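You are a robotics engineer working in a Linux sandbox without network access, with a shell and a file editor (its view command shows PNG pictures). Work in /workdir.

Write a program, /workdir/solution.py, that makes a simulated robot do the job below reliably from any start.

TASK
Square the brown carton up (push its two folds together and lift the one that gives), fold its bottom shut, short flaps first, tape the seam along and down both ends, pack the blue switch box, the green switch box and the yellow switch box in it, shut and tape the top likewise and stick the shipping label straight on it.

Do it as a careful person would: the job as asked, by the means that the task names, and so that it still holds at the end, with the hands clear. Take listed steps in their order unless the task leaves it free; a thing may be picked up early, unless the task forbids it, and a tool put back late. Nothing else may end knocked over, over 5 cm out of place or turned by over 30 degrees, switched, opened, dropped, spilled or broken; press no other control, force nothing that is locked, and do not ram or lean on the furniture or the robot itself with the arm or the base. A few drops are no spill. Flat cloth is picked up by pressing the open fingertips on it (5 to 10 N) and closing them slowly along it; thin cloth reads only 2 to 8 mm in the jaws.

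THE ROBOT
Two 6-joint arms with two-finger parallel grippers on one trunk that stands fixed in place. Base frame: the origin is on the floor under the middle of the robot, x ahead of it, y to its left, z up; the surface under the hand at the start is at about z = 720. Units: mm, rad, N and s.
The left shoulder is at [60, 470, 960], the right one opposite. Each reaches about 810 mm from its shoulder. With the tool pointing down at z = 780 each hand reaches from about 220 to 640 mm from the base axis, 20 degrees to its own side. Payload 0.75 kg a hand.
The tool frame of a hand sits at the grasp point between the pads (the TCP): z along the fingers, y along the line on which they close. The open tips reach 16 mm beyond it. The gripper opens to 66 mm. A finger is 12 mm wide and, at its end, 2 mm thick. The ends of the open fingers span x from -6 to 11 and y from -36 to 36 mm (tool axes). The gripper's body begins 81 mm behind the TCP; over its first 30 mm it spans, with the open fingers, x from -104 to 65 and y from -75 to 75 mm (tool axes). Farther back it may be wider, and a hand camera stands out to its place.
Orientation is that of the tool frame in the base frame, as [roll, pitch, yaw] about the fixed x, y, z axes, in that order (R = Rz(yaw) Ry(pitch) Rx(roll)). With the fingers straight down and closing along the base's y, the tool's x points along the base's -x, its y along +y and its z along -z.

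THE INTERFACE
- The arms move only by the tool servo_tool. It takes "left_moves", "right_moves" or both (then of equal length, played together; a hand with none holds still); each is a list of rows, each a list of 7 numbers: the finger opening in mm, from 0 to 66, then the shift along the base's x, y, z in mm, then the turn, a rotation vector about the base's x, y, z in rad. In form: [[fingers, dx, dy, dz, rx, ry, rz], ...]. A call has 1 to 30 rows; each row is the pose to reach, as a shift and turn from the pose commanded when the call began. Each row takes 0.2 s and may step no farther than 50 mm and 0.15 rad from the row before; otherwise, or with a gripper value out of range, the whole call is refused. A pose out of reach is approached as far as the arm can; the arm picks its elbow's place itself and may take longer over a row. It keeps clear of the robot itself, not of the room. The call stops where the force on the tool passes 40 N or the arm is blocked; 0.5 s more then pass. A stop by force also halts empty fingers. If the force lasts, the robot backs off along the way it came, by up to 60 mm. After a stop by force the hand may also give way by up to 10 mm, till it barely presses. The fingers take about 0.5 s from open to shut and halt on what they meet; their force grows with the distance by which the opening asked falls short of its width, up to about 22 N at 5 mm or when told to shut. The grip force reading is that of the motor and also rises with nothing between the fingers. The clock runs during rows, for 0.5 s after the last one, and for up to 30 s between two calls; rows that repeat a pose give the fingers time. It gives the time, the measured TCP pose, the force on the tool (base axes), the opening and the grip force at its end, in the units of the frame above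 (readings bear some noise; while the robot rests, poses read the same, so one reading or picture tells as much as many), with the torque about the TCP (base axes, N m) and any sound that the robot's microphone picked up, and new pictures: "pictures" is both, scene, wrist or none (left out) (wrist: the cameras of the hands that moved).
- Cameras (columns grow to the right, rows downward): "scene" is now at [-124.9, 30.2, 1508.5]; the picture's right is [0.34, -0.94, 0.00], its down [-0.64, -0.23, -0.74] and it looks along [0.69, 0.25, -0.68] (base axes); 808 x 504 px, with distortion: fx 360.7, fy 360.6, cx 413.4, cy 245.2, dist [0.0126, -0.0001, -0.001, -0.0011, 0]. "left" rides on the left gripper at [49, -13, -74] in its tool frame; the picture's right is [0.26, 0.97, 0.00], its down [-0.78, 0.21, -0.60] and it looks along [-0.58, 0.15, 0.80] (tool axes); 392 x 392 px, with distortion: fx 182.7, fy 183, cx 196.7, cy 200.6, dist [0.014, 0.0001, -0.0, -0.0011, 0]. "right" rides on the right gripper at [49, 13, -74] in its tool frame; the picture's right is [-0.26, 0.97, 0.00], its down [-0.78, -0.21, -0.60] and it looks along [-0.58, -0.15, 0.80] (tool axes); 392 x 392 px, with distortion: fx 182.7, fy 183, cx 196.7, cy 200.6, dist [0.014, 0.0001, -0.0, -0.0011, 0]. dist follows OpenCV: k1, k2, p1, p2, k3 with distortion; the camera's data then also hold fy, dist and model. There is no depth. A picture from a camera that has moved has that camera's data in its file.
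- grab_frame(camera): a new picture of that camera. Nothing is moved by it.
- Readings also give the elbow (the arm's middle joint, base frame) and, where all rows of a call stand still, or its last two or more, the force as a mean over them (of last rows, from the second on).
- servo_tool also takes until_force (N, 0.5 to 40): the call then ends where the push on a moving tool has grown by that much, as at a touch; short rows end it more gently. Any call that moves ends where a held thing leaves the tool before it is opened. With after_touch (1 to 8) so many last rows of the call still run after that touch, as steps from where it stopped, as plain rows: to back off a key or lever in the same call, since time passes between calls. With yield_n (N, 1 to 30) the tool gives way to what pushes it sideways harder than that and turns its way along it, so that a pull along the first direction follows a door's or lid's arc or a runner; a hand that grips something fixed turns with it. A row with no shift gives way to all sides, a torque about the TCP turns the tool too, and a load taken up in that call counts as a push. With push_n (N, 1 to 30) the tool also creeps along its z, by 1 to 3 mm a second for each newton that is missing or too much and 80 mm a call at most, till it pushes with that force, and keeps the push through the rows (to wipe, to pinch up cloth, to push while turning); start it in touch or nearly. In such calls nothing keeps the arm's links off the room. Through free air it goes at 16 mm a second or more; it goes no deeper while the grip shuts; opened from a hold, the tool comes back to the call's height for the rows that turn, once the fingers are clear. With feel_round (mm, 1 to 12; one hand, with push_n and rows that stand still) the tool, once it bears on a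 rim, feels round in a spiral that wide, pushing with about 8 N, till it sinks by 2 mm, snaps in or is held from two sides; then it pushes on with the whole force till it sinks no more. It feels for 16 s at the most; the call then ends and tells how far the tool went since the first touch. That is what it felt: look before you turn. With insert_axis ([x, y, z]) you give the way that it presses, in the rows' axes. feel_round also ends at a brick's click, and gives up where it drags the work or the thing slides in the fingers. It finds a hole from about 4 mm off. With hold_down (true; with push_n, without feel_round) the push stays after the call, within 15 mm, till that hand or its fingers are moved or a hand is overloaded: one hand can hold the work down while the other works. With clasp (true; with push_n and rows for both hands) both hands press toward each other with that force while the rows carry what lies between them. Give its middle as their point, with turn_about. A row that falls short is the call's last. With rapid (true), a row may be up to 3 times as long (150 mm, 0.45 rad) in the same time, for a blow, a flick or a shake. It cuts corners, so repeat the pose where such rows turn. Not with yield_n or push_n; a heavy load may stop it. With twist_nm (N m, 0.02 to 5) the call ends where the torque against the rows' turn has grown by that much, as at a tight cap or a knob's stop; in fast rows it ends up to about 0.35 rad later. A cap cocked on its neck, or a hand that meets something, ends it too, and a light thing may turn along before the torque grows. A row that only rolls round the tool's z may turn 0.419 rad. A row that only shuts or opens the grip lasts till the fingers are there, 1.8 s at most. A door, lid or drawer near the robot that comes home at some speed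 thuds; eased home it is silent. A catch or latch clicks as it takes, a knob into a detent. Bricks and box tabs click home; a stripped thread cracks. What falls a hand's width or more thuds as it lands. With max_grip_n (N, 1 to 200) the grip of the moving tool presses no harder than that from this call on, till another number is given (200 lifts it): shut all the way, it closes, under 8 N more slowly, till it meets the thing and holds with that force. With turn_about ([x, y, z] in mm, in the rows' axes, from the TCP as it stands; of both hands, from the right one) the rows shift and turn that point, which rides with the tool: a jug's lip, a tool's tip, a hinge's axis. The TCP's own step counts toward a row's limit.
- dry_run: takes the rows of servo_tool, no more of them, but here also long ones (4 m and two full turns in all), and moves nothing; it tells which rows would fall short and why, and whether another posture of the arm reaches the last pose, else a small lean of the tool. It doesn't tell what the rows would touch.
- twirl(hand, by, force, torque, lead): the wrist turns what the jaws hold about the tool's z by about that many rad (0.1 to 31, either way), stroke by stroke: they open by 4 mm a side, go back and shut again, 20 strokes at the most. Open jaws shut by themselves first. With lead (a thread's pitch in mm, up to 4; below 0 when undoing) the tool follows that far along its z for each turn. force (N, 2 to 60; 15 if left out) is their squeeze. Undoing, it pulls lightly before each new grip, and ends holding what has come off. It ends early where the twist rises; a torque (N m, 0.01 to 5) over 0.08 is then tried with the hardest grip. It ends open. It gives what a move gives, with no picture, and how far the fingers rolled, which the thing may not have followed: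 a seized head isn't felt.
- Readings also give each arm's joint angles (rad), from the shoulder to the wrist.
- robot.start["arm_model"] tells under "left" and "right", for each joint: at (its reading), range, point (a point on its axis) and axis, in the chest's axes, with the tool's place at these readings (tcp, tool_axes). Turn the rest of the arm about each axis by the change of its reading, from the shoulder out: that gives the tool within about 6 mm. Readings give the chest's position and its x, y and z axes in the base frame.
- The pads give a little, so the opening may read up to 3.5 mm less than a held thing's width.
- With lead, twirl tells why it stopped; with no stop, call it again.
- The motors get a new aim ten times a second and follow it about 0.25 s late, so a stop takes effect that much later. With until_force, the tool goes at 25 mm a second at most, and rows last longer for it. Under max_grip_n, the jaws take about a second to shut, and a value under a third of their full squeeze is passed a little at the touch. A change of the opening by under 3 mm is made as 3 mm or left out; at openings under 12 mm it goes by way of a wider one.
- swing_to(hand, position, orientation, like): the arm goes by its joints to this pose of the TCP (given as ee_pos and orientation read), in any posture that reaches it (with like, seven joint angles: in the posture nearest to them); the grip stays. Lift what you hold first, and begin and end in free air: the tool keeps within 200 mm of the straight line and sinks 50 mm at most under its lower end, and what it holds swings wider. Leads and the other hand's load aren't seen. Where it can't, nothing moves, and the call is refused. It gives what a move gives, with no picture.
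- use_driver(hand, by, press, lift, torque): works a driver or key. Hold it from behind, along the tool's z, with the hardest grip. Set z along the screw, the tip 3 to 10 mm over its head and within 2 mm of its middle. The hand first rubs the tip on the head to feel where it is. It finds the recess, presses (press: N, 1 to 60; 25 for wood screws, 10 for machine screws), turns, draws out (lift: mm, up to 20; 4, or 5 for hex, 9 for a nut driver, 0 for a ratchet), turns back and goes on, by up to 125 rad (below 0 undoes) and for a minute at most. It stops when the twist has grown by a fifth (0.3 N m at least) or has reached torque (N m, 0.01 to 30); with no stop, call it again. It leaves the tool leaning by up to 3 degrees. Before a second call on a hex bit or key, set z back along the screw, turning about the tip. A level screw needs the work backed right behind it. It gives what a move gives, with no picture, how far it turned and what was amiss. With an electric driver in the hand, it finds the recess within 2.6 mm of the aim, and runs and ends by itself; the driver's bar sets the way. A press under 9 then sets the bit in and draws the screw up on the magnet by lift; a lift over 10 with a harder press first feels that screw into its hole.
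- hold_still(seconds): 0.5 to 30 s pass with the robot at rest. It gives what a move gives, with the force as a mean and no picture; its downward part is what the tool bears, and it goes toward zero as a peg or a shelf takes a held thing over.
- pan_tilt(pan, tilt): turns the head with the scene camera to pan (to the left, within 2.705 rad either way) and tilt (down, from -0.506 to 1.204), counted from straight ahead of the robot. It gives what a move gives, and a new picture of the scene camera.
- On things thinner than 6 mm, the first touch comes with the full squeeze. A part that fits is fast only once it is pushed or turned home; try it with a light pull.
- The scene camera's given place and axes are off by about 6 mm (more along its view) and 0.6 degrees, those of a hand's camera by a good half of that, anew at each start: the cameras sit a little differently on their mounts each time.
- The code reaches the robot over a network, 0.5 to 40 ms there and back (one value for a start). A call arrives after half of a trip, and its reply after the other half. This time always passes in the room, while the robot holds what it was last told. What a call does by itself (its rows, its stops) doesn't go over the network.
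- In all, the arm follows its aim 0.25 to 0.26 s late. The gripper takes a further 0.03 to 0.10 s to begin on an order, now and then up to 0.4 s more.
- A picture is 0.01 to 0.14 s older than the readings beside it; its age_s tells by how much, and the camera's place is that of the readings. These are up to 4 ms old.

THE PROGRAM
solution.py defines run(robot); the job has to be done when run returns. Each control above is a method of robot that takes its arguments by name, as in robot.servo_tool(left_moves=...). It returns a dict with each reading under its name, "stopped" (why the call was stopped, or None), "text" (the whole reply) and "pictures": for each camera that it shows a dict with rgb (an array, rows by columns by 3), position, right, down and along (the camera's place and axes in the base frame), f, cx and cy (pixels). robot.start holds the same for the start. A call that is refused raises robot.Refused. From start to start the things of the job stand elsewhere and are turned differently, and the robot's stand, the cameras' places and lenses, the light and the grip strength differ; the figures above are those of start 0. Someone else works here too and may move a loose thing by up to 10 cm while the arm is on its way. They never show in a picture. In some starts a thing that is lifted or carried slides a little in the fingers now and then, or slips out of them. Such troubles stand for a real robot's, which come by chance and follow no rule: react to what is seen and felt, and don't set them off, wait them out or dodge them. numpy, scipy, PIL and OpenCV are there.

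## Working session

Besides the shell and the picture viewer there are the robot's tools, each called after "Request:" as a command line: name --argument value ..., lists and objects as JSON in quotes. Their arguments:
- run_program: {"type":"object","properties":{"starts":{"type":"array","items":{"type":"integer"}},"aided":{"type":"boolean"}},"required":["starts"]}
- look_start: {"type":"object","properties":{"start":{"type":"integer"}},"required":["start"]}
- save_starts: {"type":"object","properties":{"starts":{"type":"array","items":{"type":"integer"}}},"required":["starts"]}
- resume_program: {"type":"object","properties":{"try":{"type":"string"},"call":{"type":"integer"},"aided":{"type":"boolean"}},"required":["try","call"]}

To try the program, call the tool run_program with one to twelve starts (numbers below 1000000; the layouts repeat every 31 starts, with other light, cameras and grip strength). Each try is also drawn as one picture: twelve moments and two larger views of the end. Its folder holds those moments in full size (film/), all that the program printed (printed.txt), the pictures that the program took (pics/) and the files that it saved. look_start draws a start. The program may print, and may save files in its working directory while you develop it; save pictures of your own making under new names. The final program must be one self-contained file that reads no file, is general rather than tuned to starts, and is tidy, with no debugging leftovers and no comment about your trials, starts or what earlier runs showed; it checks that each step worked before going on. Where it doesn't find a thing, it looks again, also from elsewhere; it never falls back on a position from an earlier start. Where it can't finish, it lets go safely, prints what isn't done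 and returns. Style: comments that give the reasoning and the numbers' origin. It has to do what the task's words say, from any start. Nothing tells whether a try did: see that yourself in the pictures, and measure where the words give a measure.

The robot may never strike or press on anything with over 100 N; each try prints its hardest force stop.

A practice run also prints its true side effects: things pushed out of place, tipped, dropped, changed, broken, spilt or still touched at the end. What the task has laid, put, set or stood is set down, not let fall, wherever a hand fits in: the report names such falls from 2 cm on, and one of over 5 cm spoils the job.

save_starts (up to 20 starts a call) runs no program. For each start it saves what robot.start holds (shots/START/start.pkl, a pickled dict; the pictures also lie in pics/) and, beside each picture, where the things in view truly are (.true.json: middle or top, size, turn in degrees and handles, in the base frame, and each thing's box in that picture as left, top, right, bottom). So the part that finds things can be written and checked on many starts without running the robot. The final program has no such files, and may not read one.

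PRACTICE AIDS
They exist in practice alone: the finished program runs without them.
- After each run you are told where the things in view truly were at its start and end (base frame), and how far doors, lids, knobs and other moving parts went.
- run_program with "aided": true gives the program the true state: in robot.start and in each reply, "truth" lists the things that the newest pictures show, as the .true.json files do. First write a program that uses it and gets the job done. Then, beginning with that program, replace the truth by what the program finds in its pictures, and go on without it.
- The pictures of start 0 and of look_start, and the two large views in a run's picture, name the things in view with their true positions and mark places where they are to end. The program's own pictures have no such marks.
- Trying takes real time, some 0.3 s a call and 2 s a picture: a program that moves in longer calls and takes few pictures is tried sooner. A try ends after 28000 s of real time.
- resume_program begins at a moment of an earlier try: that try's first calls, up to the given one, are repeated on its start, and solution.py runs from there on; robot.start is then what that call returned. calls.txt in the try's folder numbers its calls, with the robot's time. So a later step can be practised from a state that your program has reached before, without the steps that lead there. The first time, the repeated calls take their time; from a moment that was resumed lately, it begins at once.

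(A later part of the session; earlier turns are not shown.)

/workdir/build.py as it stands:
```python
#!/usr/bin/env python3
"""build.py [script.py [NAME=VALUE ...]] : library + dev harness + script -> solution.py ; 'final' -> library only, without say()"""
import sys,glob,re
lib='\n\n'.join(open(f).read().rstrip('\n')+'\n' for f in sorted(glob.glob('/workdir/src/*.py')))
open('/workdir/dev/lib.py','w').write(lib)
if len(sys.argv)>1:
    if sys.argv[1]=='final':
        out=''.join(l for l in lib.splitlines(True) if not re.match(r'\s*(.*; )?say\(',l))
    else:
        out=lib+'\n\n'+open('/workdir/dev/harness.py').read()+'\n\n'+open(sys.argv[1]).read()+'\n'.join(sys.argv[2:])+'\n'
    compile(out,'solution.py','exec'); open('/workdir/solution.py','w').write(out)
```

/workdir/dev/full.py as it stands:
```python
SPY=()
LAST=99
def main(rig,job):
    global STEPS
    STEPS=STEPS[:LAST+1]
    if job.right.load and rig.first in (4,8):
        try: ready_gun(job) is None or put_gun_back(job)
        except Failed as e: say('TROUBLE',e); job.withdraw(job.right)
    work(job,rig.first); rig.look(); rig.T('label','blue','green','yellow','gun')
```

Request:
run_program --starts '[212,213,214,215,216,217,218,219,220,221,222,223]'

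```text
start 212: the program ran to its end; ended at 1019 s after 529 calls; force stops 0; side effects: none; picture: runs/115_start212/film.png
truly, at the start (base frame, mm): brown carton middle [441.0, -38.0, 722.0], turned -92.0 degrees; blue switch box middle [385.0, 123.0, 743.0], turned 2.0 degrees; brown carton inside top [397.0, -37.0, 803.0], turned -92.0 degrees; green switch box middle [330.0, 205.0, 743.0], turned 0.0 degrees; yellow switch box middle [469.0, 224.0, 743.0], turned -20.0 degrees; shipping label middle [636.0, 151.0, 795.0], turned -61.0 degrees; brown carton left bottom flap middle [355.0, -5.0, 728.0], turned to 0.0 degrees (shut 90.0, open 0.0); brown carton front bottom flap middle [350.0, -35.0, 722.0], turned to 0.0 degrees (shut 90.0, open 0.0); brown carton left wall middle [442.0, -8.0, 728.0], turned to 2.0 degrees (shut 90.0, open 0.0); brown carton back bottom flap middle [346.0, -195.0, 731.0], turned to 0.0 degrees (shut 90.0, open 0.0); brown carton left top flap middle [530.0, -10.0, 728.0], turned to 0.0 degrees (shut 90.0, open 0.0); label feeder middle [658.0, 163.0, 757.0], turned -61.0 degrees; brown carton back wall middle [437.0, -198.0, 731.0], turned to 178.0 degrees (shut 90.0, open 0.0); brown carton front top flap middle [533.0, -40.0, 722.0], turned to 0.0 degrees (shut 90.0, open 0.0); brown carton back top flap middle [529.0, -200.0, 731.0], turned to 0.0 degrees (shut 90.0, open 0.0)
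truly, at the end (base frame, mm): brown carton middle [479.0, -161.0, 772.0], turned -67.0 degrees; shipping label middle [438.0, -175.0, 825.0], turned -154.0 degrees; red tape gun middle [449.0, -433.0, 749.0], turned -8.0 degrees; brown carton right top flap middle [431.0, -257.0, 819.0], turned to 90.0 degrees (shut 90.0, open 0.0); brown carton right wall middle [446.0, -295.0, 772.0], turned to 91.2 degrees (shut 90.0, open 0.0); brown carton back top flap middle [364.0, -206.0, 823.0], turned to 90.1 degrees (shut 90.0, open 0.0)
truly, parts that move: brown carton left bottom flap turns from 90 (shut) to 0 (open) degrees: 0 at the start, 0 to 103.9 on the way, 89.7 at the end; brown carton front bottom flap turns from 90 (shut) to 0 (open) degrees: 0 at the start, -1.7 to 90.3 on the way, 90 at the end; brown carton left wall turns from 90 (shut) to 0 (open) degrees: 2 at the start, 2 to 135 on the way, 91.2 at the end; brown carton back bottom flap turns from 90 (shut) to 0 (open) degrees: 0 at the start, -23.2 to 90.3 on the way, 90 at the end; brown carton left top flap turns from 90 (shut) to 0 (open) degrees: 0 at the start, 0 to 102.9 on the way, 90 at the end; brown carton back wall turns from 90 (shut) to 0 (open) degrees: 178 at the start, 45 to 178 on the way, 88.8 at the end; brown carton front top flap turns from 90 (shut) to 0 (open) degrees: 0 at the start, -21 to 90.3 on the way, 90.3 at the end; brown carton back top flap turns from 90 (shut) to 0 (open) degrees: 0 at the start, -2.3 to 90.3 on the way, 90.1 at the end

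start 213: the program ran to its end; ended at 1862 s after 941 calls; force stops 0; side effects: blue switch box was let fall 4 cm into its place; picture: runs/115_start213/film.png
truly, at the start (base frame, mm): brown carton middle [434.0, -159.0, 722.0], turned -97.0 degrees; blue switch box middle [376.0, 0.0, 743.0], turned -171.0 degrees; brown carton inside top [390.0, -154.0, 803.0], turned -97.0 degrees; green switch box middle [452.0, 116.0, 743.0], turned 156.0 degrees; yellow switch box middle [315.0, 151.0, 743.0], turned -92.0 degrees; shipping label middle [583.0, 50.0, 795.0], turned -96.0 degrees; brown carton left bottom flap middle [351.0, -118.0, 728.0], turned to 0.0 degrees (shut 90.0, open 0.0); brown carton front bottom flap middle [344.0, -148.0, 722.0], turned to 0.0 degrees (shut 90.0, open 0.0); brown carton left wall middle [438.0, -129.0, 728.0], turned to 2.0 degrees (shut 90.0, open 0.0); brown carton back bottom flap middle [323.0, -306.0, 731.0], turned to 0.0 degrees (shut 90.0, open 0.0); brown carton left top flap middle [525.0, -141.0, 728.0], turned to 0.0 degrees (shut 90.0, open 0.0); brown carton front top flap middle [525.0, -171.0, 722.0], turned to 0.0 degrees (shut 90.0, open 0.0); brown carton back wall middle [414.0, -318.0, 731.0], turned to 178.0 degrees (shut 90.0, open 0.0); brown carton back top flap middle [504.0, -330.0, 731.0], turned to 0.0 degrees (shut 90.0, open 0.0); label feeder middle [609.0, 47.0, 757.0], turned -96.0 degrees
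truly, at the end (base frame, mm): brown carton middle [480.0, -174.0, 772.0], turned -68.0 degrees; blue switch box middle [628.0, -362.0, 777.0], turned -77.0 degrees; green switch box middle [452.0, 116.0, 743.0], turned 156.0 degrees; yellow switch box middle [315.0, 151.0, 743.0], turned -92.0 degrees; shipping label middle [583.0, 50.0, 795.0], turned -96.0 degrees; brown carton right top flap middle [444.0, -307.0, 860.0], turned to -0.0 degrees (shut 90.0, open 0.0); brown carton back top flap middle [327.0, -231.0, 864.0], turned to 0.8 degrees (shut 90.0, open 0.0); brown carton right wall middle [444.0, -307.0, 772.0], turned to 91.1 degrees (shut 90.0, open 0.0); red tape gun middle [539.0, -568.0, 749.0], turned -5.0 degrees
truly, parts that move: brown carton left bottom flap turns from 90 (shut) to 0 (open) degrees: 0 at the start, 0 to 103.5 on the way, 89.7 at the end; brown carton front bottom flap turns from 90 (shut) to 0 (open) degrees: 0 at the start, -0.7 to 90.3 on the way, 90 at the end; brown carton left wall turns from 90 (shut) to 0 (open) degrees: 2 at the start, 2 to 135 on the way, 91.1 at the end; brown carton back bottom flap turns from 90 (shut) to 0 (open) degrees: 0 at the start, -24.5 to 90.3 on the way, 90 at the end; brown carton left top flap turns from 90 (shut) to 0 (open) degrees: 0 at the start, 0 to 0 on the way, 0 at the end; brown carton front top flap turns from 90 (shut) to 0 (open) degrees: 0 at the start, -23.1 to 2.7 on the way, -4.4 at the end; brown carton back wall turns from 90 (shut) to 0 (open) degrees: 178 at the start, 45 to 178 on the way, 88.9 at the end; brown carton back top flap turns from 90 (shut) to 0 (open) degrees: 0 at the start, 0 to 4.2 on the way, 0.8 at the end
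Stopped, because the blue is not to be found.  Not done: packing the boxes, folding the top shut, taping the top, sticking the label on.

start 214: the program ran to its end; ended at 994 s after 514 calls; force stops 0; side effects: none; picture: runs/115_start214/film.png
truly, at the start (base frame, mm): blue switch box middle [381.0, 8.0, 743.0], turned 3.0 degrees; brown carton inside top [283.0, -198.0, 803.0], turned -65.0 degrees; green switch box middle [293.0, 126.0, 743.0], turned 77.0 degrees; yellow switch box middle [433.0, 181.0, 743.0], turned 12.0 degrees; shipping label middle [508.0, 45.0, 795.0], turned -101.0 degrees; brown carton left wall middle [311.0, -152.0, 728.0], turned to 2.0 degrees (shut 90.0, open 0.0); brown carton left top flap middle [390.0, -115.0, 728.0], turned to 0.0 degrees (shut 90.0, open 0.0); label feeder middle [533.0, 40.0, 757.0], turned -101.0 degrees; brown carton left bottom flap middle [231.0, -189.0, 728.0], turned to 0.0 degrees (shut 90.0, open 0.0); brown carton front top flap middle [406.0, -141.0, 722.0], turned to 0.0 degrees (shut 90.0, open 0.0); brown carton front bottom flap middle [240.0, -218.0, 722.0], turned to 0.0 degrees (shut 90.0, open 0.0); brown carton back wall middle [390.0, -324.0, 731.0], turned to 178.0 degrees (shut 90.0, open 0.0); brown carton back top flap middle [473.0, -286.0, 731.0], turned to 0.0 degrees (shut 90.0, open 0.0); brown carton back bottom flap middle [307.0, -363.0, 731.0], turned to 0.0 degrees (shut 90.0, open 0.0)
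truly, at the end (base frame, mm): brown carton middle [483.0, -159.0, 772.0], turned -67.0 degrees; shipping label middle [444.0, -176.0, 825.0], turned -158.0 degrees; red tape gun middle [418.0, -542.0, 749.0], turned 19.0 degrees; brown carton right top flap middle [435.0, -254.0, 819.0], turned to 89.9 degrees (shut 90.0, open 0.0); brown carton right wall middle [449.0, -292.0, 772.0], turned to 91.4 degrees (shut 90.0, open 0.0); brown carton back top flap middle [368.0, -202.0, 823.0], turned to 90.1 degrees (shut 90.0, open 0.0)
truly, parts that move: brown carton left wall turns from 90 (shut) to 0 (open) degrees: 2 at the start, 2 to 135 on the way, 91.4 at the end; brown carton left top flap turns from 90 (shut) to 0 (open) degrees: 0 at the start, 0 to 102.3 on the way, 89.9 at the end; brown carton left bottom flap turns from 90 (shut) to 0 (open) degrees: 0 at the start, 0 to 103.1 on the way, 89.7 at the end; brown carton front top flap turns from 90 (shut) to 0 (open) degrees: 0 at the start, -14.2 to 90.3 on the way, 90.2 at the end; brown carton front bottom flap turns from 90 (shut) to 0 (open) degrees: 0 at the start, -1.1 to 90.3 on the way, 90 at the end; brown carton back wall turns from 90 (shut) to 0 (open) degrees: 178 at the start, 45 to 178 on the way, 88.6 at the end; brown carton back top flap turns from 90 (shut) to 0 (open) degrees: 0 at the start, -1.3 to 90.3 on the way, 90.1 at the end; brown carton back bottom flap turns from 90 (shut) to 0 (open) degrees: 0 at the start, -21.9 to 90.3 on the way, 90 at the end

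start 215: the program ran to its end; ended at 1104 s after 579 calls; force stops 0; side effects: none; picture: runs/115_start215/film.png
truly, at the start (base frame, mm): blue switch box middle [383.0, 27.0, 743.0], turned -2.0 degrees; brown carton inside top [334.0, -202.0, 803.0], turned -1.0 degrees; green switch box middle [392.0, 104.0, 743.0], turned 0.0 degrees; yellow switch box middle [375.0, 194.0, 743.0], turned 1.0 degrees; shipping label middle [562.0, 115.0, 795.0], turned -118.0 degrees; brown carton left wall middle [305.0, -157.0, 728.0], turned to 2.0 degrees (shut 90.0, open 0.0); brown carton left top flap middle [307.0, -69.0, 728.0], turned to 0.0 degrees (shut 90.0, open 0.0); brown carton left bottom flap middle [303.0, -244.0, 728.0], turned to 0.0 degrees (shut 90.0, open 0.0); brown carton front top flap middle [337.0, -66.0, 722.0], turned to 0.0 degrees (shut 90.0, open 0.0); brown carton front bottom flap middle [333.0, -249.0, 722.0], turned to 0.0 degrees (shut 90.0, open 0.0); brown carton back wall middle [495.0, -161.0, 731.0], turned to 178.0 degrees (shut 90.0, open 0.0); brown carton back top flap middle [497.0, -70.0, 731.0], turned to 0.0 degrees (shut 90.0, open 0.0); brown carton back bottom flap middle [493.0, -252.0, 731.0], turned to 0.0 degrees (shut 90.0, open 0.0); label feeder middle [585.0, 102.0, 757.0], turned -118.0 degrees
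truly, at the end (base frame, mm): brown carton middle [483.0, -170.0, 772.0], turned -67.0 degrees; shipping label middle [367.0, -218.0, 825.0], turned -156.0 degrees; red tape gun middle [457.0, -583.0, 749.0], turned -11.0 degrees; brown carton right top flap middle [436.0, -265.0, 819.0], turned to 90.0 degrees (shut 90.0, open 0.0); brown carton right wall middle [451.0, -303.0, 772.0], turned to 91.5 degrees (shut 90.0, open 0.0); brown carton back top flap middle [368.0, -214.0, 823.0], turned to 90.3 degrees (shut 90.0, open 0.0)
truly, parts that move: brown carton left wall turns from 90 (shut) to 0 (open) degrees: 2 at the start, 2 to 135 on the way, 91.5 at the end; brown carton left top flap turns from 90 (shut) to 0 (open) degrees: 0 at the start, 0 to 104.6 on the way, 90 at the end; brown carton left bottom flap turns from 90 (shut) to 0 (open) degrees: 0 at the start, 0 to 104.9 on the way, 89.7 at the end; brown carton front top flap turns from 90 (shut) to 0 (open) degrees: 0 at the start, -21.8 to 90.3 on the way, 90.2 at the end; brown carton front bottom flap turns from 90 (shut) to 0 (open) degrees: 0 at the start, -0.9 to 90.3 on the way, 90 at the end; brown carton back wall turns from 90 (shut) to 0 (open) degrees: 178 at the start, 45 to 178 on the way, 88.5 at the end; brown carton back top flap turns from 90 (shut) to 0 (open) degrees: 0 at the start, -1.7 to 90.3 on the way, 90.3 at the end; brown carton back bottom flap turns from 90 (shut) to 0 (open) degrees: 0 at the start, -23.5 to 90.3 on the way, 90 at the end

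start 216: the program ran to its end; ended at 1063 s after 561 calls; force stops 0; side effects: none; picture: runs/115_start216/film.png
truly, at the start (base frame, mm): brown carton middle [404.0, -63.0, 722.0], turned -112.0 degrees; blue switch box middle [381.0, 121.0, 743.0], turned -1.0 degrees; brown carton inside top [362.0, -47.0, 803.0], turned -112.0 degrees; green switch box middle [350.0, 199.0, 743.0], turned 179.0 degrees; yellow switch box middle [372.0, 292.0, 743.0], turned 9.0 degrees; shipping label middle [604.0, 99.0, 795.0], turned -77.0 degrees; brown carton front bottom flap middle [319.0, -29.0, 722.0], turned to 0.0 degrees (shut 90.0, open 0.0); brown carton left bottom flap middle [334.0, -3.0, 728.0], turned to 0.0 degrees (shut 90.0, open 0.0); brown carton back bottom flap middle [259.0, -178.0, 731.0], turned to 0.0 degrees (shut 90.0, open 0.0); brown carton left wall middle [415.0, -35.0, 728.0], turned to 2.0 degrees (shut 90.0, open 0.0); brown carton back wall middle [344.0, -212.0, 731.0], turned to 178.0 degrees (shut 90.0, open 0.0); brown carton left top flap middle [496.0, -68.0, 728.0], turned to 0.0 degrees (shut 90.0, open 0.0); brown carton front top flap middle [489.0, -98.0, 722.0], turned to 0.0 degrees (shut 90.0, open 0.0); brown carton back top flap middle [429.0, -246.0, 731.0], turned to 0.0 degrees (shut 90.0, open 0.0); label feeder middle [629.0, 105.0, 757.0], turned -77.0 degrees
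truly, at the end (base frame, mm): brown carton middle [501.0, -181.0, 772.0], turned -66.0 degrees; shipping label middle [462.0, -198.0, 825.0], turned -154.0 degrees; red tape gun middle [470.0, -467.0, 749.0], turned -7.0 degrees; brown carton right top flap middle [455.0, -277.0, 819.0], turned to 90.0 degrees (shut 90.0, open 0.0); brown carton right wall middle [470.0, -315.0, 772.0], turned to 91.4 degrees (shut 90.0, open 0.0); brown carton back top flap middle [387.0, -227.0, 823.0], turned to 90.1 degrees (shut 90.0, open 0.0); brown carton back wall middle [350.0, -243.0, 772.0], turned to 88.6 degrees (shut 90.0, open 0.0)
truly, parts that move: brown carton front bottom flap turns from 90 (shut) to 0 (open) degrees: 0 at the start, -1.5 to 90.3 on the way, 90 at the end; brown carton left bottom flap turns from 90 (shut) to 0 (open) degrees: 0 at the start, 0 to 104.6 on the way, 89.7 at the end; brown carton back bottom flap turns from 90 (shut) to 0 (open) degrees: 0 at the start, -20.6 to 90.3 on the way, 90 at the end; brown carton left wall turns from 90 (shut) to 0 (open) degrees: 2 at the start, 2 to 135 on the way, 91.4 at the end; brown carton back wall turns from 90 (shut) to 0 (open) degrees: 178 at the start, 45 to 178 on the way, 88.6 at the end; brown carton left top flap turns from 90 (shut) to 0 (open) degrees: 0 at the start, 0 to 104 on the way, 90 at the end; brown carton front top flap turns from 90 (shut) to 0 (open) degrees: 0 at the start, -13 to 90.3 on the way, 90.3 at the end; brown carton back top flap turns from 90 (shut) to 0 (open) degrees: 0 at the start, -1.1 to 90.3 on the way, 90.1 at the end

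start 217: the program ran to its end; ended at 1125 s after 589 calls; force stops 0; side effects: none; picture: runs/115_start217/film.png
truly, at the start (base frame, mm): brown carton middle [428.0, -100.0, 722.0], turned -90.0 degrees; blue switch box middle [423.0, 65.0, 743.0], turned 2.0 degrees; brown carton inside top [383.0, -100.0, 803.0], turned -90.0 degrees; green switch box middle [389.0, 148.0, 743.0], turned -177.0 degrees; yellow switch box middle [426.0, 221.0, 743.0], turned -176.0 degrees; shipping label middle [583.0, 150.0, 795.0], turned -90.0 degrees; brown carton left bottom flap middle [341.0, -70.0, 728.0], turned to 0.0 degrees (shut 90.0, open 0.0); brown carton front bottom flap middle [337.0, -100.0, 722.0], turned to 0.0 degrees (shut 90.0, open 0.0); brown carton left wall middle [428.0, -70.0, 728.0], turned to 2.0 degrees (shut 90.0, open 0.0); label feeder middle [609.0, 150.0, 757.0], turned -90.0 degrees; brown carton back bottom flap middle [337.0, -260.0, 731.0], turned to 0.0 degrees (shut 90.0, open 0.0); brown carton left top flap middle [515.0, -70.0, 728.0], turned to 0.0 degrees (shut 90.0, open 0.0); brown carton back wall middle [428.0, -260.0, 731.0], turned to 178.0 degrees (shut 90.0, open 0.0); brown carton front top flap middle [519.0, -100.0, 722.0], turned to 0.0 degrees (shut 90.0, open 0.0); brown carton back top flap middle [519.0, -260.0, 731.0], turned to 0.0 degrees (shut 90.0, open 0.0)
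truly, at the end (base frame, mm): brown carton middle [480.0, -168.0, 772.0], turned -68.0 degrees; shipping label middle [368.0, -215.0, 825.0], turned -158.0 degrees; red tape gun middle [468.0, -488.0, 749.0], turned 9.0 degrees; brown carton right top flap middle [432.0, -263.0, 819.0], turned to 90.0 degrees (shut 90.0, open 0.0); brown carton right wall middle [446.0, -301.0, 772.0], turned to 91.1 degrees (shut 90.0, open 0.0); brown carton back top flap middle [365.0, -211.0, 823.0], turned to 90.3 degrees (shut 90.0, open 0.0)
truly, parts that move: brown carton left bottom flap turns from 90 (shut) to 0 (open) degrees: 0 at the start, 0 to 100.8 on the way, 89.7 at the end; brown carton front bottom flap turns from 90 (shut) to 0 (open) degrees: 0 at the start, -1.1 to 90.3 on the way, 90 at the end; brown carton left wall turns from 90 (shut) to 0 (open) degrees: 2 at the start, 2 to 135 on the way, 91.1 at the end; brown carton back bottom flap turns from 90 (shut) to 0 (open) degrees: 0 at the start, -23.9 to 90.3 on the way, 90 at the end; brown carton left top flap turns from 90 (shut) to 0 (open) degrees: 0 at the start, 0 to 99.8 on the way, 90 at the end; brown carton back wall turns from 90 (shut) to 0 (open) degrees: 178 at the start, 45 to 178 on the way, 88.9 at the end; brown carton front top flap turns from 90 (shut) to 0 (open) degrees: 0 at the start, -20.9 to 90.3 on the way, 90.2 at the end; brown carton back top flap turns from 90 (shut) to 0 (open) degrees: 0 at the start, -2.3 to 90.3 on the way, 90.3 at the end

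start 218: the program ran to its end; ended at 1214 s after 626 calls; force stops 0; side effects: none; picture: runs/115_start218/film.png
truly, at the start (base frame, mm): brown carton middle [375.0, -74.0, 722.0], turned -87.0 degrees; blue switch box middle [446.0, 123.0, 743.0], turned 10.0 degrees; brown carton inside top [331.0, -77.0, 803.0], turned -87.0 degrees; green switch box middle [434.0, 207.0, 743.0], turned 2.0 degrees; yellow switch box middle [428.0, 296.0, 743.0], turned 9.0 degrees; shipping label middle [609.0, 221.0, 795.0], turned -105.0 degrees; brown carton left wall middle [373.0, -44.0, 728.0], turned to 2.0 degrees (shut 90.0, open 0.0); brown carton left bottom flap middle [286.0, -49.0, 728.0], turned to 0.0 degrees (shut 90.0, open 0.0); brown carton front bottom flap middle [284.0, -80.0, 722.0], turned to 0.0 degrees (shut 90.0, open 0.0); brown carton left top flap middle [461.0, -39.0, 728.0], turned to 0.0 degrees (shut 90.0, open 0.0); brown carton front top flap middle [466.0, -69.0, 722.0], turned to 0.0 degrees (shut 90.0, open 0.0); brown carton back wall middle [385.0, -234.0, 731.0], turned to 178.0 degrees (shut 90.0, open 0.0); brown carton back bottom flap middle [293.0, -239.0, 731.0], turned to 0.0 degrees (shut 90.0, open 0.0); brown carton back top flap middle [476.0, -229.0, 731.0], turned to 0.0 degrees (shut 90.0, open 0.0); label feeder middle [634.0, 214.0, 757.0], turned -105.0 degrees
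truly, at the end (base frame, mm): brown carton middle [481.0, -160.0, 772.0], turned -66.0 degrees; shipping label middle [367.0, -210.0, 825.0], turned -157.0 degrees; red tape gun middle [454.0, -442.0, 749.0], turned -10.0 degrees; brown carton right top flap middle [435.0, -256.0, 819.0], turned to 90.0 degrees (shut 90.0, open 0.0); brown carton right wall middle [451.0, -294.0, 772.0], turned to 91.1 degrees (shut 90.0, open 0.0); brown carton back top flap middle [368.0, -206.0, 823.0], turned to 90.3 degrees (shut 90.0, open 0.0)
truly, parts that move: brown carton left wall turns from 90 (shut) to 0 (open) degrees: 2 at the start, 2 to 135 on the way, 91.1 at the end; brown carton left bottom flap turns from 90 (shut) to 0 (open) degrees: 0 at the start, 0 to 103.6 on the way, 89.7 at the end; brown carton front bottom flap turns from 90 (shut) to 0 (open) degrees: 0 at the start, -1.7 to 90.3 on the way, 90 at the end; brown carton left top flap turns from 90 (shut) to 0 (open) degrees: 0 at the start, 0 to 100.9 on the way, 90 at the end; brown carton front top flap turns from 90 (shut) to 0 (open) degrees: 0 at the start, -18.1 to 90.3 on the way, 90.2 at the end; brown carton back wall turns from 90 (shut) to 0 (open) degrees: 178 at the start, 45 to 178 on the way, 88.9 at the end; brown carton back bottom flap turns from 90 (shut) to 0 (open) degrees: 0 at the start, -23.7 to 90.3 on the way, 90 at the end; brown carton back top flap turns from 90 (shut) to 0 (open) degrees: 0 at the start, -1.5 to 90.3 on the way, 90.3 at the end

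start 219: the program ran to its end; ended at 1032 s after 544 calls; force stops 0; side effects: none; picture: runs/115_start219/film.png
truly, at the start (base frame, mm): brown carton middle [380.0, -178.0, 722.0], turned -97.0 degrees; blue switch box middle [403.0, 20.0, 743.0], turned 11.0 degrees; brown carton inside top [336.0, -173.0, 803.0], turned -97.0 degrees; green switch box middle [429.0, 101.0, 743.0], turned -1.0 degrees; yellow switch box middle [419.0, 177.0, 743.0], turned 177.0 degrees; shipping label middle [581.0, 94.0, 795.0], turned -121.0 degrees; brown carton left bottom flap middle [297.0, -137.0, 728.0], turned to 0.0 degrees (shut 90.0, open 0.0); brown carton left wall middle [384.0, -148.0, 728.0], turned to 2.0 degrees (shut 90.0, open 0.0); brown carton front bottom flap middle [289.0, -167.0, 722.0], turned to 0.0 degrees (shut 90.0, open 0.0); brown carton left top flap middle [470.0, -159.0, 728.0], turned to 0.0 degrees (shut 90.0, open 0.0); brown carton front top flap middle [471.0, -190.0, 722.0], turned to 0.0 degrees (shut 90.0, open 0.0); brown carton back bottom flap middle [269.0, -325.0, 731.0], turned to 0.0 degrees (shut 90.0, open 0.0); brown carton back wall middle [360.0, -337.0, 731.0], turned to 178.0 degrees (shut 90.0, open 0.0); brown carton back top flap middle [450.0, -348.0, 731.0], turned to 0.0 degrees (shut 90.0, open 0.0); label feeder middle [603.0, 81.0, 757.0], turned -121.0 degrees
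truly, at the end (base frame, mm): brown carton middle [487.0, -146.0, 772.0], turned -66.0 degrees; shipping label middle [377.0, -196.0, 825.0], turned -156.0 degrees; red tape gun middle [517.0, -557.0, 749.0], turned 8.0 degrees; brown carton right top flap middle [442.0, -242.0, 819.0], turned to 90.0 degrees (shut 90.0, open 0.0); brown carton right wall middle [457.0, -280.0, 772.0], turned to 91.4 degrees (shut 90.0, open 0.0)
truly, parts that move: brown carton left bottom flap turns from 90 (shut) to 0 (open) degrees: 0 at the start, 0 to 104.6 on the way, 89.7 at the end; brown carton left wall turns from 90 (shut) to 0 (open) degrees: 2 at the start, 2 to 135 on the way, 91.4 at the end; brown carton front bottom flap turns from 90 (shut) to 0 (open) degrees: 0 at the start, -0.8 to 90.3 on the way, 90 at the end; brown carton left top flap turns from 90 (shut) to 0 (open) degrees: 0 at the start, 0 to 105.3 on the way, 90 at the end; brown carton front top flap turns from 90 (shut) to 0 (open) degrees: 0 at the start, -21.6 to 90.3 on the way, 90.2 at the end; brown carton back bottom flap turns from 90 (shut) to 0 (open) degrees: 0 at the start, -22.8 to 90.3 on the way, 90 at the end; brown carton back wall turns from 90 (shut) to 0 (open) degrees: 178 at the start, 45 to 178 on the way, 88.6 at the end; brown carton back top flap turns from 90 (shut) to 0 (open) degrees: 0 at the start, -1.1 to 90.3 on the way, 90.3 at the end

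start 220: the program ran to its end; ended at 1157 s after 581 calls; force stops 0; side effects: none; picture: runs/115_start220/film.png
truly, at the start (base frame, mm): brown carton middle [378.0, -200.0, 722.0], turned -90.0 degrees; blue switch box middle [373.0, -35.0, 743.0], turned 2.0 degrees; brown carton inside top [333.0, -200.0, 803.0], turned -90.0 degrees; green switch box middle [379.0, 51.0, 743.0], turned -1.0 degrees; yellow switch box middle [345.0, 143.0, 743.0], turned 27.0 degrees; shipping label middle [533.0, 50.0, 795.0], turned -90.0 degrees; brown carton back top flap middle [469.0, -360.0, 731.0], turned to 0.0 degrees (shut 90.0, open 0.0); brown carton back wall middle [378.0, -360.0, 731.0], turned to 178.0 degrees (shut 90.0, open 0.0); brown carton front top flap middle [469.0, -200.0, 722.0], turned to 0.0 degrees (shut 90.0, open 0.0); brown carton back bottom flap middle [287.0, -360.0, 731.0], turned to 0.0 degrees (shut 90.0, open 0.0); brown carton left top flap middle [466.0, -170.0, 728.0], turned to 0.0 degrees (shut 90.0, open 0.0); brown carton left wall middle [378.0, -170.0, 728.0], turned to 2.0 degrees (shut 90.0, open 0.0); brown carton front bottom flap middle [287.0, -200.0, 722.0], turned to 0.0 degrees (shut 90.0, open 0.0); brown carton left bottom flap middle [291.0, -170.0, 728.0], turned to 0.0 degrees (shut 90.0, open 0.0); red tape gun middle [412.0, -588.0, 749.0], turned 6.0 degrees; label feeder middle [559.0, 50.0, 757.0], turned -90.0 degrees
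truly, at the end (base frame, mm): shipping label middle [371.0, -208.0, 825.0], turned -157.0 degrees; red tape gun middle [415.0, -586.0, 749.0], turned 9.0 degrees; brown carton right wall middle [451.0, -291.0, 772.0], turned to 91.4 degrees (shut 90.0, open 0.0); brown carton back top flap middle [367.0, -204.0, 823.0], turned to 90.3 degrees (shut 90.0, open 0.0)
truly, parts that move: brown carton back top flap turns from 90 (shut) to 0 (open) degrees: 0 at the start, -2 to 90.3 on the way, 90.3 at the end; brown carton back wall turns from 90 (shut) to 0 (open) degrees: 178 at the start, 45 to 178 on the way, 88.6 at the end; brown carton front top flap turns from 90 (shut) to 0 (open) degrees: 0 at the start, -21 to 90.3 on the way, 90.2 at the end; brown carton back bottom flap turns from 90 (shut) to 0 (open) degrees: 0 at the start, -24.3 to 90.3 on the way, 90 at the end; brown carton left top flap turns from 90 (shut) to 0 (open) degrees: 0 at the start, 0 to 103.3 on the way, 90 at the end; brown carton left wall turns from 90 (shut) to 0 (open) degrees: 2 at the start, 2 to 135 on the way, 91.4 at the end; brown carton front bottom flap turns from 90 (shut) to 0 (open) degrees: 0 at the start, -2.4 to 90.3 on the way, 90 at the end; brown carton left bottom flap turns from 90 (shut) to 0 (open) degrees: 0 at the start, 0 to 103.5 on the way, 89.7 at the end

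start 221: the program ran to its end; ended at 1127 s after 588 calls; force stops 0; side effects: none; picture: runs/115_start221/film.png
truly, at the start (base frame, mm): brown carton middle [450.0, -116.0, 722.0], turned -71.0 degrees; blue switch box middle [444.0, 58.0, 743.0], turned 1.0 degrees; brown carton inside top [408.0, -131.0, 803.0], turned -71.0 degrees; green switch box middle [434.0, 129.0, 743.0], turned -2.0 degrees; yellow switch box middle [482.0, 228.0, 743.0], turned 32.0 degrees; shipping label middle [626.0, 158.0, 795.0], turned -69.0 degrees; brown carton left bottom flap middle [358.0, -116.0, 728.0], turned to 0.0 degrees (shut 90.0, open 0.0); brown carton front bottom flap middle [364.0, -146.0, 722.0], turned to 0.0 degrees (shut 90.0, open 0.0); brown carton left wall middle [440.0, -88.0, 728.0], turned to 2.0 degrees (shut 90.0, open 0.0); brown carton left top flap middle [523.0, -59.0, 728.0], turned to 0.0 degrees (shut 90.0, open 0.0); brown carton front top flap middle [536.0, -86.0, 722.0], turned to 0.0 degrees (shut 90.0, open 0.0); brown carton back bottom flap middle [417.0, -297.0, 731.0], turned to 0.0 degrees (shut 90.0, open 0.0); label feeder middle [650.0, 167.0, 757.0], turned -69.0 degrees; brown carton back wall middle [503.0, -267.0, 731.0], turned to 178.0 degrees (shut 90.0, open 0.0); brown carton back top flap middle [589.0, -237.0, 731.0], turned to 0.0 degrees (shut 90.0, open 0.0)
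truly, at the end (base frame, mm): brown carton middle [494.0, -174.0, 772.0], turned -66.0 degrees; shipping label middle [456.0, -188.0, 825.0], turned -154.0 degrees; brown carton right top flap middle [447.0, -270.0, 819.0], turned to 90.0 degrees (shut 90.0, open 0.0); red tape gun middle [516.0, -479.0, 749.0], turned -10.0 degrees; brown carton right wall middle [463.0, -308.0, 772.0], turned to 91.2 degrees (shut 90.0, open 0.0); brown carton back top flap middle [380.0, -220.0, 823.0], turned to 90.1 degrees (shut 90.0, open 0.0); brown carton back wall middle [342.0, -236.0, 772.0], turned to 88.8 degrees (shut 90.0, open 0.0)
truly, parts that move: brown carton left bottom flap turns from 90 (shut) to 0 (open) degrees: 0 at the start, 0 to 103.4 on the way, 89.7 at the end; brown carton front bottom flap turns from 90 (shut) to 0 (open) degrees: 0 at the start, -1.3 to 90.3 on the way, 90 at the end; brown carton left wall turns from 90 (shut) to 0 (open) degrees: 2 at the start, 2 to 135 on the way, 91.2 at the end; brown carton left top flap turns from 90 (shut) to 0 (open) degrees: 0 at the start, 0 to 101.2 on the way, 90 at the end; brown carton front top flap turns from 90 (shut) to 0 (open) degrees: 0 at the start, -19.5 to 90.3 on the way, 90.3 at the end; brown carton back bottom flap turns from 90 (shut) to 0 (open) degrees: 0 at the start, -23.2 to 90.3 on the way, 90 at the end; brown carton back wall turns from 90 (shut) to 0 (open) degrees: 178 at the start, 45 to 178 on the way, 88.8 at the end; brown carton back top flap turns from 90 (shut) to 0 (open) degrees: 0 at the start, -1.2 to 90.3 on the way, 90.1 at the end

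start 222: the program ran to its end; ended at 318 s after 176 calls; force stops 0; side effects: none; picture: runs/115_start222/film.png
truly, at the start (base frame, mm): brown carton middle [304.0, -234.0, 722.0], turned -70.0 degrees; blue switch box middle [323.0, -37.0, 743.0], turned -6.0 degrees; brown carton inside top [262.0, -249.0, 804.0], turned -70.0 degrees; green switch box middle [352.0, 57.0, 743.0], turned -9.0 degrees; yellow switch box middle [353.0, 150.0, 743.0], turned -1.0 degrees; shipping label middle [502.0, 14.0, 795.0], turned -119.0 degrees; brown carton back wall middle [358.0, -384.0, 731.0], turned to 178.0 degrees (shut 90.0, open 0.0); brown carton back top flap middle [444.0, -353.0, 731.0], turned to 0.0 degrees (shut 90.0, open 0.0); label feeder middle [525.0, 1.0, 757.0], turned -119.0 degrees; brown carton back bottom flap middle [272.0, -415.0, 731.0], turned to 0.0 degrees (shut 90.0, open 0.0); brown carton front top flap middle [390.0, -203.0, 722.0], turned to 0.0 degrees (shut 90.0, open 0.0); brown carton left wall middle [294.0, -205.0, 728.0], turned to 2.0 degrees (shut 90.0, open 0.0); brown carton left top flap middle [376.0, -176.0, 728.0], turned to 0.0 degrees (shut 90.0, open 0.0); brown carton front bottom flap middle [218.0, -265.0, 722.0], turned to 0.0 degrees (shut 90.0, open 0.0); brown carton left bottom flap middle [212.0, -235.0, 728.0], turned to 0.0 degrees (shut 90.0, open 0.0); red tape gun middle [476.0, -518.0, 749.0], turned 13.0 degrees
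truly, at the end (base frame, mm): brown carton middle [347.0, -240.0, 722.0], turned -87.0 degrees; blue switch box middle [597.0, -358.0, 743.0], turned -108.0 degrees; green switch box middle [352.0, 57.0, 743.0], turned -9.0 degrees; yellow switch box middle [353.0, 150.0, 743.0], turned -1.0 degrees; shipping label middle [502.0, 14.0, 795.0], turned -119.0 degrees; brown carton right bottom flap middle [266.0, -356.0, 803.0], turned to -0.0 degrees (shut 90.0, open 0.0); brown carton right wall middle [353.0, -351.0, 804.0], turned to 89.9 degrees (shut 90.0, open 0.0); brown carton back bottom flap middle [256.0, -245.0, 885.0], turned to 0.0 degrees (shut 90.0, open 0.0); brown carton right top flap middle [441.0, -346.0, 803.0], turned to 0.2 degrees (shut 90.0, open 0.0); brown carton back wall middle [347.0, -240.0, 885.0], turned to 90.1 degrees (shut 90.0, open 0.0); red tape gun middle [476.0, -518.0, 749.0], turned 12.0 degrees; brown carton back top flap middle [438.0, -234.0, 885.0], turned to 0.0 degrees (shut 90.0, open 0.0)
truly, parts that move: brown carton back wall turns from 90 (shut) to 0 (open) degrees: 178 at the start, 45 to 178 on the way, 90.1 at the end; brown carton back top flap turns from 90 (shut) to 0 (open) degrees: 0 at the start, 0 to 0 on the way, 0 at the end; brown carton back bottom flap turns from 90 (shut) to 0 (open) degrees: 0 at the start, 0 to 0 on the way, 0 at the end; brown carton front top flap turns from 90 (shut) to 0 (open) degrees: 0 at the start, 0 to 0.2 on the way, 0.1 at the end; brown carton left wall turns from 90 (shut) to 0 (open) degrees: 2 at the start, 2 to 135 on the way, 89.9 at the end; brown carton left top flap turns from 90 (shut) to 0 (open) degrees: 0 at the start, 0 to 0.3 on the way, 0.3 at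 the end; brown carton front bottom flap turns from 90 (shut) to 0 (open) degrees: 0 at the start, 0 to 0.1 on the way, 0.1 at the end; brown carton left bottom flap turns from 90 (shut) to 0 (open) degrees: 0 at the start, 0 to 0 on the way, 0 at the end
Stopped, because the right arm is blocked.  Not done: standing it bottom up, folding the bottom shut, taping the bottom, turning the carton over, packing the boxes, folding the top shut, taping the top, sticking the label on.

start 223: the program ran to its end; ended at 1262 s after 640 calls; force stops 0; side effects: none; picture: runs/115_start223/film.png
truly, at the start (base frame, mm): brown carton middle [335.0, -232.0, 722.0], turned -74.0 degrees; blue switch box middle [402.0, -39.0, 743.0], turned 19.0 degrees; brown carton inside top [292.0, -244.0, 803.0], turned -74.0 degrees; green switch box middle [370.0, 60.0, 743.0], turned -14.0 degrees; yellow switch box middle [413.0, 147.0, 743.0], turned 6.0 degrees; shipping label middle [549.0, 69.0, 795.0], turned -74.0 degrees; label feeder middle [574.0, 76.0, 757.0], turned -74.0 degrees; brown carton left wall middle [327.0, -203.0, 728.0], turned to 2.0 degrees (shut 90.0, open 0.0); brown carton left top flap middle [411.0, -178.0, 728.0], turned to 0.0 degrees (shut 90.0, open 0.0); brown carton front top flap middle [423.0, -206.0, 722.0], turned to 0.0 degrees (shut 90.0, open 0.0); brown carton left bottom flap middle [243.0, -227.0, 728.0], turned to 0.0 degrees (shut 90.0, open 0.0); brown carton front bottom flap middle [247.0, -257.0, 722.0], turned to 0.0 degrees (shut 90.0, open 0.0); brown carton back wall middle [379.0, -385.0, 731.0], turned to 178.0 degrees (shut 90.0, open 0.0); brown carton back top flap middle [467.0, -360.0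, 731.0], turned to 0.0 degrees (shut 90.0, open 0.0); brown carton back bottom flap middle [292.0, -411.0, 731.0], turned to 0.0 degrees (shut 90.0, open 0.0)
truly, at the end (base frame, mm): brown carton middle [469.0, -143.0, 772.0], turned -66.0 degrees; shipping label middle [432.0, -163.0, 825.0], turned -154.0 degrees; red tape gun middle [464.0, -631.0, 749.0], turned 11.0 degrees; brown carton right top flap middle [423.0, -241.0, 819.0], turned to 89.8 degrees (shut 90.0, open 0.0); brown carton right wall middle [440.0, -279.0, 772.0], turned to 89.8 degrees (shut 90.0, open 0.0)
truly, parts that move: brown carton left wall turns from 90 (shut) to 0 (open) degrees: 2 at the start, 2 to 135 on the way, 89.8 at the end; brown carton left top flap turns from 90 (shut) to 0 (open) degrees: 0 at the start, 0 to 90 on the way, 89.8 at the end; brown carton front top flap turns from 90 (shut) to 0 (open) degrees: 0 at the start, -16.8 to 90.3 on the way, 90.1 at the end; brown carton left bottom flap turns from 90 (shut) to 0 (open) degrees: 0 at the start, 0 to 101.6 on the way, 89.7 at the end; brown carton front bottom flap turns from 90 (shut) to 0 (open) degrees: 0 at the start, -0.3 to 90.3 on the way, 90 at the end; brown carton back wall turns from 90 (shut) to 0 (open) degrees: 178 at the start, 45 to 178 on the way, 90.2 at the end; brown carton back top flap turns from 90 (shut) to 0 (open) degrees: 0 at the start, -0.4 to 90.3 on the way, 89.7 at the end; brown carton back bottom flap turns from 90 (shut) to 0 (open) degrees: 0 at the start, -23.3 to 90.3 on the way, 90 at the end
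```

```bash
cd /workdir; ls runs/115_start222/ runs/115_start222/film; ls runs/115_start222/pics | tail -30 | tr '\n' ' '; sed -n '95,180p' runs/115_start222/calls.txt | cut -c1-160 | paste - - - | column -t | cut -c1-200
```

```text
runs/115_start222/:
calls.txt
film
film.png
pics
printed.txt
solution.py

runs/115_start222/film:
00_0s.png
01_12s.png
02_36s.png
03_57s.png
04_68s.png
05_101s.png
06_125s.png
07_153s.png
08_199s.png
09_226s.png
10_270s.png
11_318s.png
053_scene.json 053_scene.png 054_scene.json 054_scene.png 055_scene.json 055_scene.png 058_right.json 058_right.png 060_right.json 060_right.png 073_scene.json 073_scene.png 079_scene.json 079_scene.png 091_scene.json 091_scene.png 097_scene.json 097_scene.png 123_scene.json 123_scene.png 124_scene.json 124_scene.png 139_scene.json 139_scene.png 154_scene.json 154_scene.png 169_scene.json 169_scene.png 184_scene.json 184_scene.png bash: column: command not found
```

View /workdir/runs/115_start222/film.png

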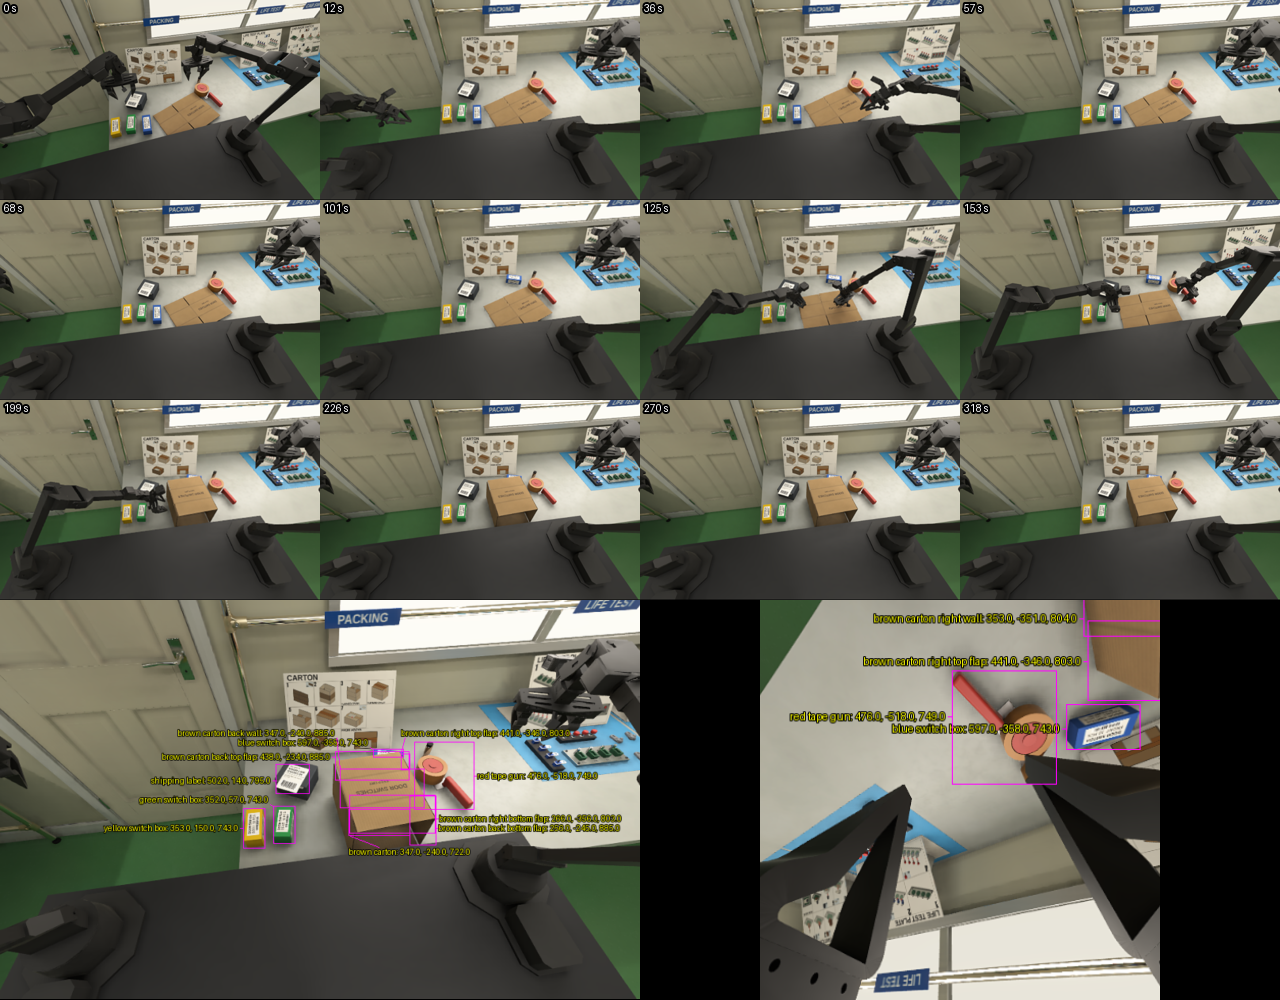

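View /workdir/runs/115_start213/film.png

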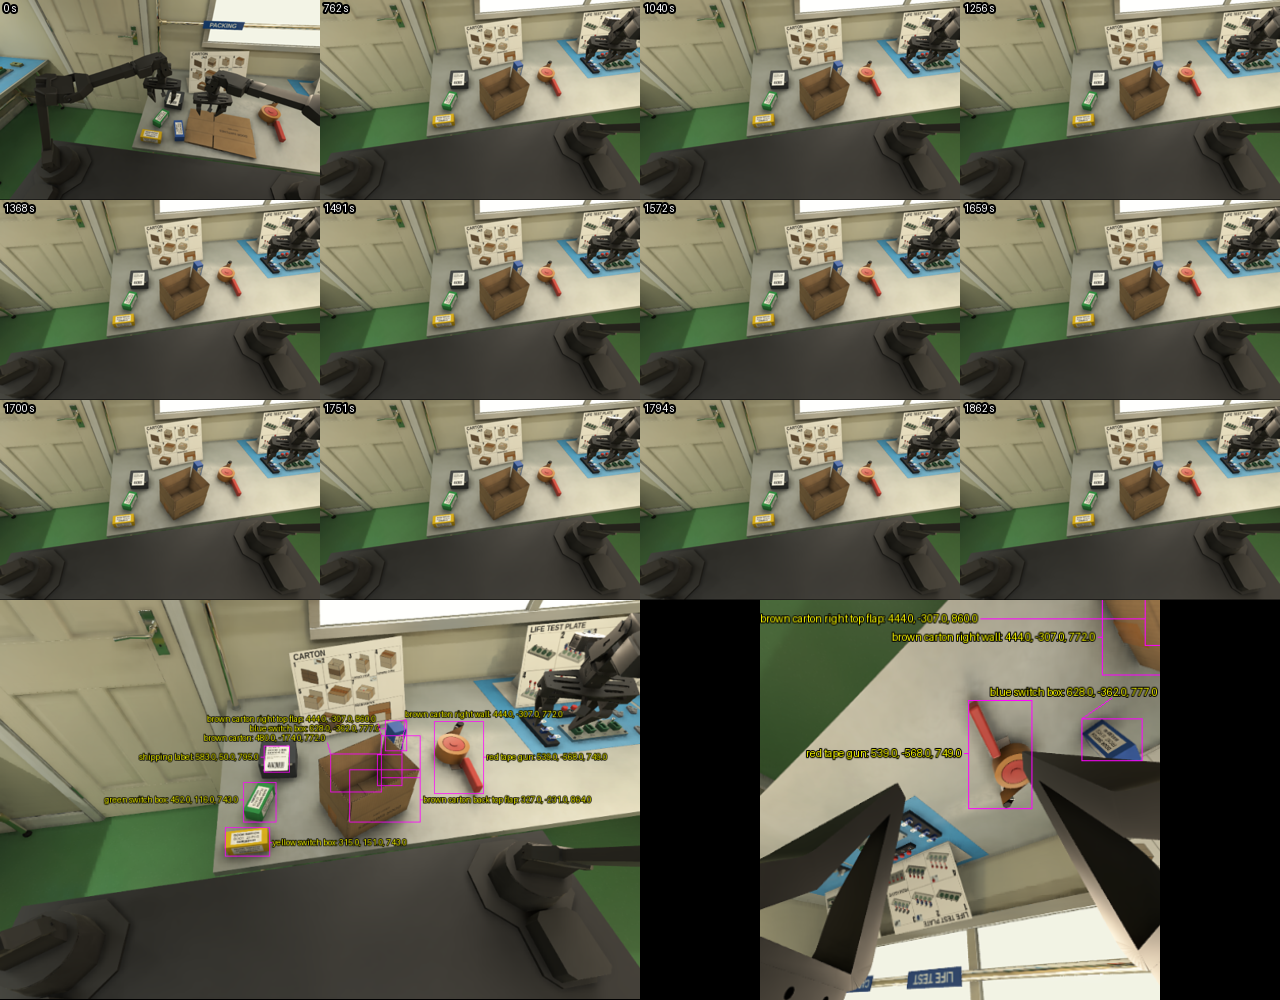

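```bash
cd /workdir; python3 build.py dev/full.py LAST=2 MAXCALL=150; cat src/i_square.py | sed -n '75,125p'; sed -n '95,140p' runs/115_start222/calls.txt | cut -c1-100 | tr '\n' ';'; echo; ls runs/115_start213/pics | grep png | sed -n '20,75p' | tr '\n' ' '; grep -n -i "stop\|left the" runs/115_start213/calls.txt | head
```

```text
    elif sum(SIDE[arm.side] * (arm.pose[0] - arm.target[0]) @ along for arm in (left, right)) < 0:
        squeeze(*stage_at(corner), 5)              # it has not parted, and is laid down again
    job.move({left: [raised(left.target, by) for by in (5 * Z - 10 * along, 70 * Z - 25 * along)],
              right: [raised(right.target, by) for by in (4 * Z + (50 if held else 10) * along, 60 * Z + 80 * along)]}, 80)
    left.point = right.point = TIP
    job.park()
    job.find_carton(corners=CORNERS, within=80.0, turn=16)
    return job.carton.corner > 60 * DEG


def hoist_hand(carton, edge, turn, bend, lift, roll):
    """The hand that pinches the back wall's free flap, bent outward by `bend`, with the carton
    turned so far from lying to standing (both in degrees) about the front top flap's edge, and
    that edge so high over the given place."""
    p, R = on_bench(edge, lift)
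    R = R @ rot_x(SQUARE - turn * DEG)
    crease = p + R @ vec(0, WIDTH * np.sin(carton.corner) + 1.5 * CARD, LONG_CREASE + carton.foot)
    R = R @ rot_x(-bend * DEG)
    return hand_at(crease + R[:, 2] * 48, R @ aim(90, 90, roll), 0.0)


def stand_up(job, stance):
    arm, carton = job.right, job.carton
    goal = vec(*WORK[:2], carton.place[2] + wrap(WORK[2] - carton.place[2], np.pi))
    here = carton.place + carton.foot * level(carton.place[2] + SQUARE)
    there = goal - (WIDTH / 2 * np.sin(carton.corner) + CARD) * level(goal[2] + SQUARE)
    # Dragged sideways the carton would fold up again, so it is carried, and then turned about its
    # edge, which does not slide.  The flap is bent at first to keep the hand off the robot's
    # table, and later so that its spring turns the hanging carton ahead of that arc.
    stages = ((here, 0, 35, 0), (here, 16, 19, 0), (here, 32, 3, 25), (there, 52, 30, 15),
              (there, 70, 15, 3), (there, 90, 0, 0))
    outward, paths = carton.pose[1][:, 2], []
    for roll in (-90, 90):
        hoist = [hoist_hand(carton, *stage, roll) for stage in stages]
        # The lower finger goes in under the level flap, and lifts it as the fingers shut.
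        paths.append([(*raised(hoist[0], out * outward - down * Z)[:2], opening)
                      for out, down, opening in ((100, 22, OPEN), (0, 22, OPEN), (0, 10, 25))] + hoist)
    path = max(paths, key=lambda poses: arm.plan(poses)[1])
    job.begin({arm: path})
    if not job.carton_stayed():
        return
    job.move({arm: path[1:2]}, 80)
    job.move({arm: path[2:4]}, 25, rest=2)
    say('   pinch',arm.width)
    if arm.width < 0.3:
        raise Jammed("the fingers missed the flap")
    job.move({arm: path[4:]}, 90)
    say('   pinch',arm.width)
    job.carton = carton.changed(stance=stance, place=goal)
    job.rig.grip(arm, 30, rest=1)
    job.back_off(arm, 70)
95 189.6 s servo_tool;96 191.4 s servo_tool;97 192.5 s servo_tool;98 194.8 s servo_tool;99 198.7 s servo_tool;100 204.0 s servo_tool;101 204.0 s grab_frame;102 204.5 s grab_frame;103 212.8 s servo_tool;104 213.6 s servo_tool;105 214.3 s swing_to;106 215.1 s servo_tool;107 215.8 s swing_to;108 216.5 s servo_tool;109 217.3 s swing_to;110 218.2 s servo_tool;111 219.2 s servo_tool;112 220.1 s servo_tool;113 221.1 s servo_tool;114 221.8 s swing_to;115 226.3 s servo_tool;116 226.3 s grab_frame;117 234.6 s servo_tool;118 235.3 s servo_tool;119 236.1 s swing_to;120 236.8 s servo_tool;121 237.6 s swing_to;122 238.3 s servo_tool;123 239.1 s swing_to;124 240.0 s servo_tool;125 241.0 s servo_tool;126 242.0 s servo_tool;127 242.9 s servo_tool;128 243.7 s swing_to;129 248.2 s servo_tool;130 248.2 s grab_frame;131 256.5 s servo_tool;132 257.2 s servo_tool;133 258.0 s swing_to;134 258.7 s servo_tool;135 259.5 s swing_to;136 260.2 s servo_tool;137 261.0 s swing_to;138 261.9 s servo_tool;139 262.7 s servo_tool;140 263.8 s servo_tool;
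044_right.png 047_right.png 049_scene.png 053_scene.png 054_scene.png 055_scene.png 058_right.png 060_right.png 073_scene.png 079_scene.png 090_scene.png 096_scene.png 122_scene.png 123_scene.png 126_scene.png 135_scene.png 136_scene.png 137_scene.png 142_scene.png 151_scene.png 172_scene.png 175_right.png 176_scene.png 178_right.png 189_scene.png 190_scene.png 193_right.png 196_right.png 197_scene.png 199_right.png 204_right.png 208_right.png 215_right.png 216_scene.png 219_right.png 221_right.png 223_right.png 225_right.png 233_right.png 235_right.png 236_scene.png 239_right.png 241_right.png 243_right.png 245_right.png 252_right.png 255_right.png 256_scene.png 259_right.png 261_right.png 263_right.png 265_right.png 270_right.png 279_right.png 281_right.png 283_right.png 
```

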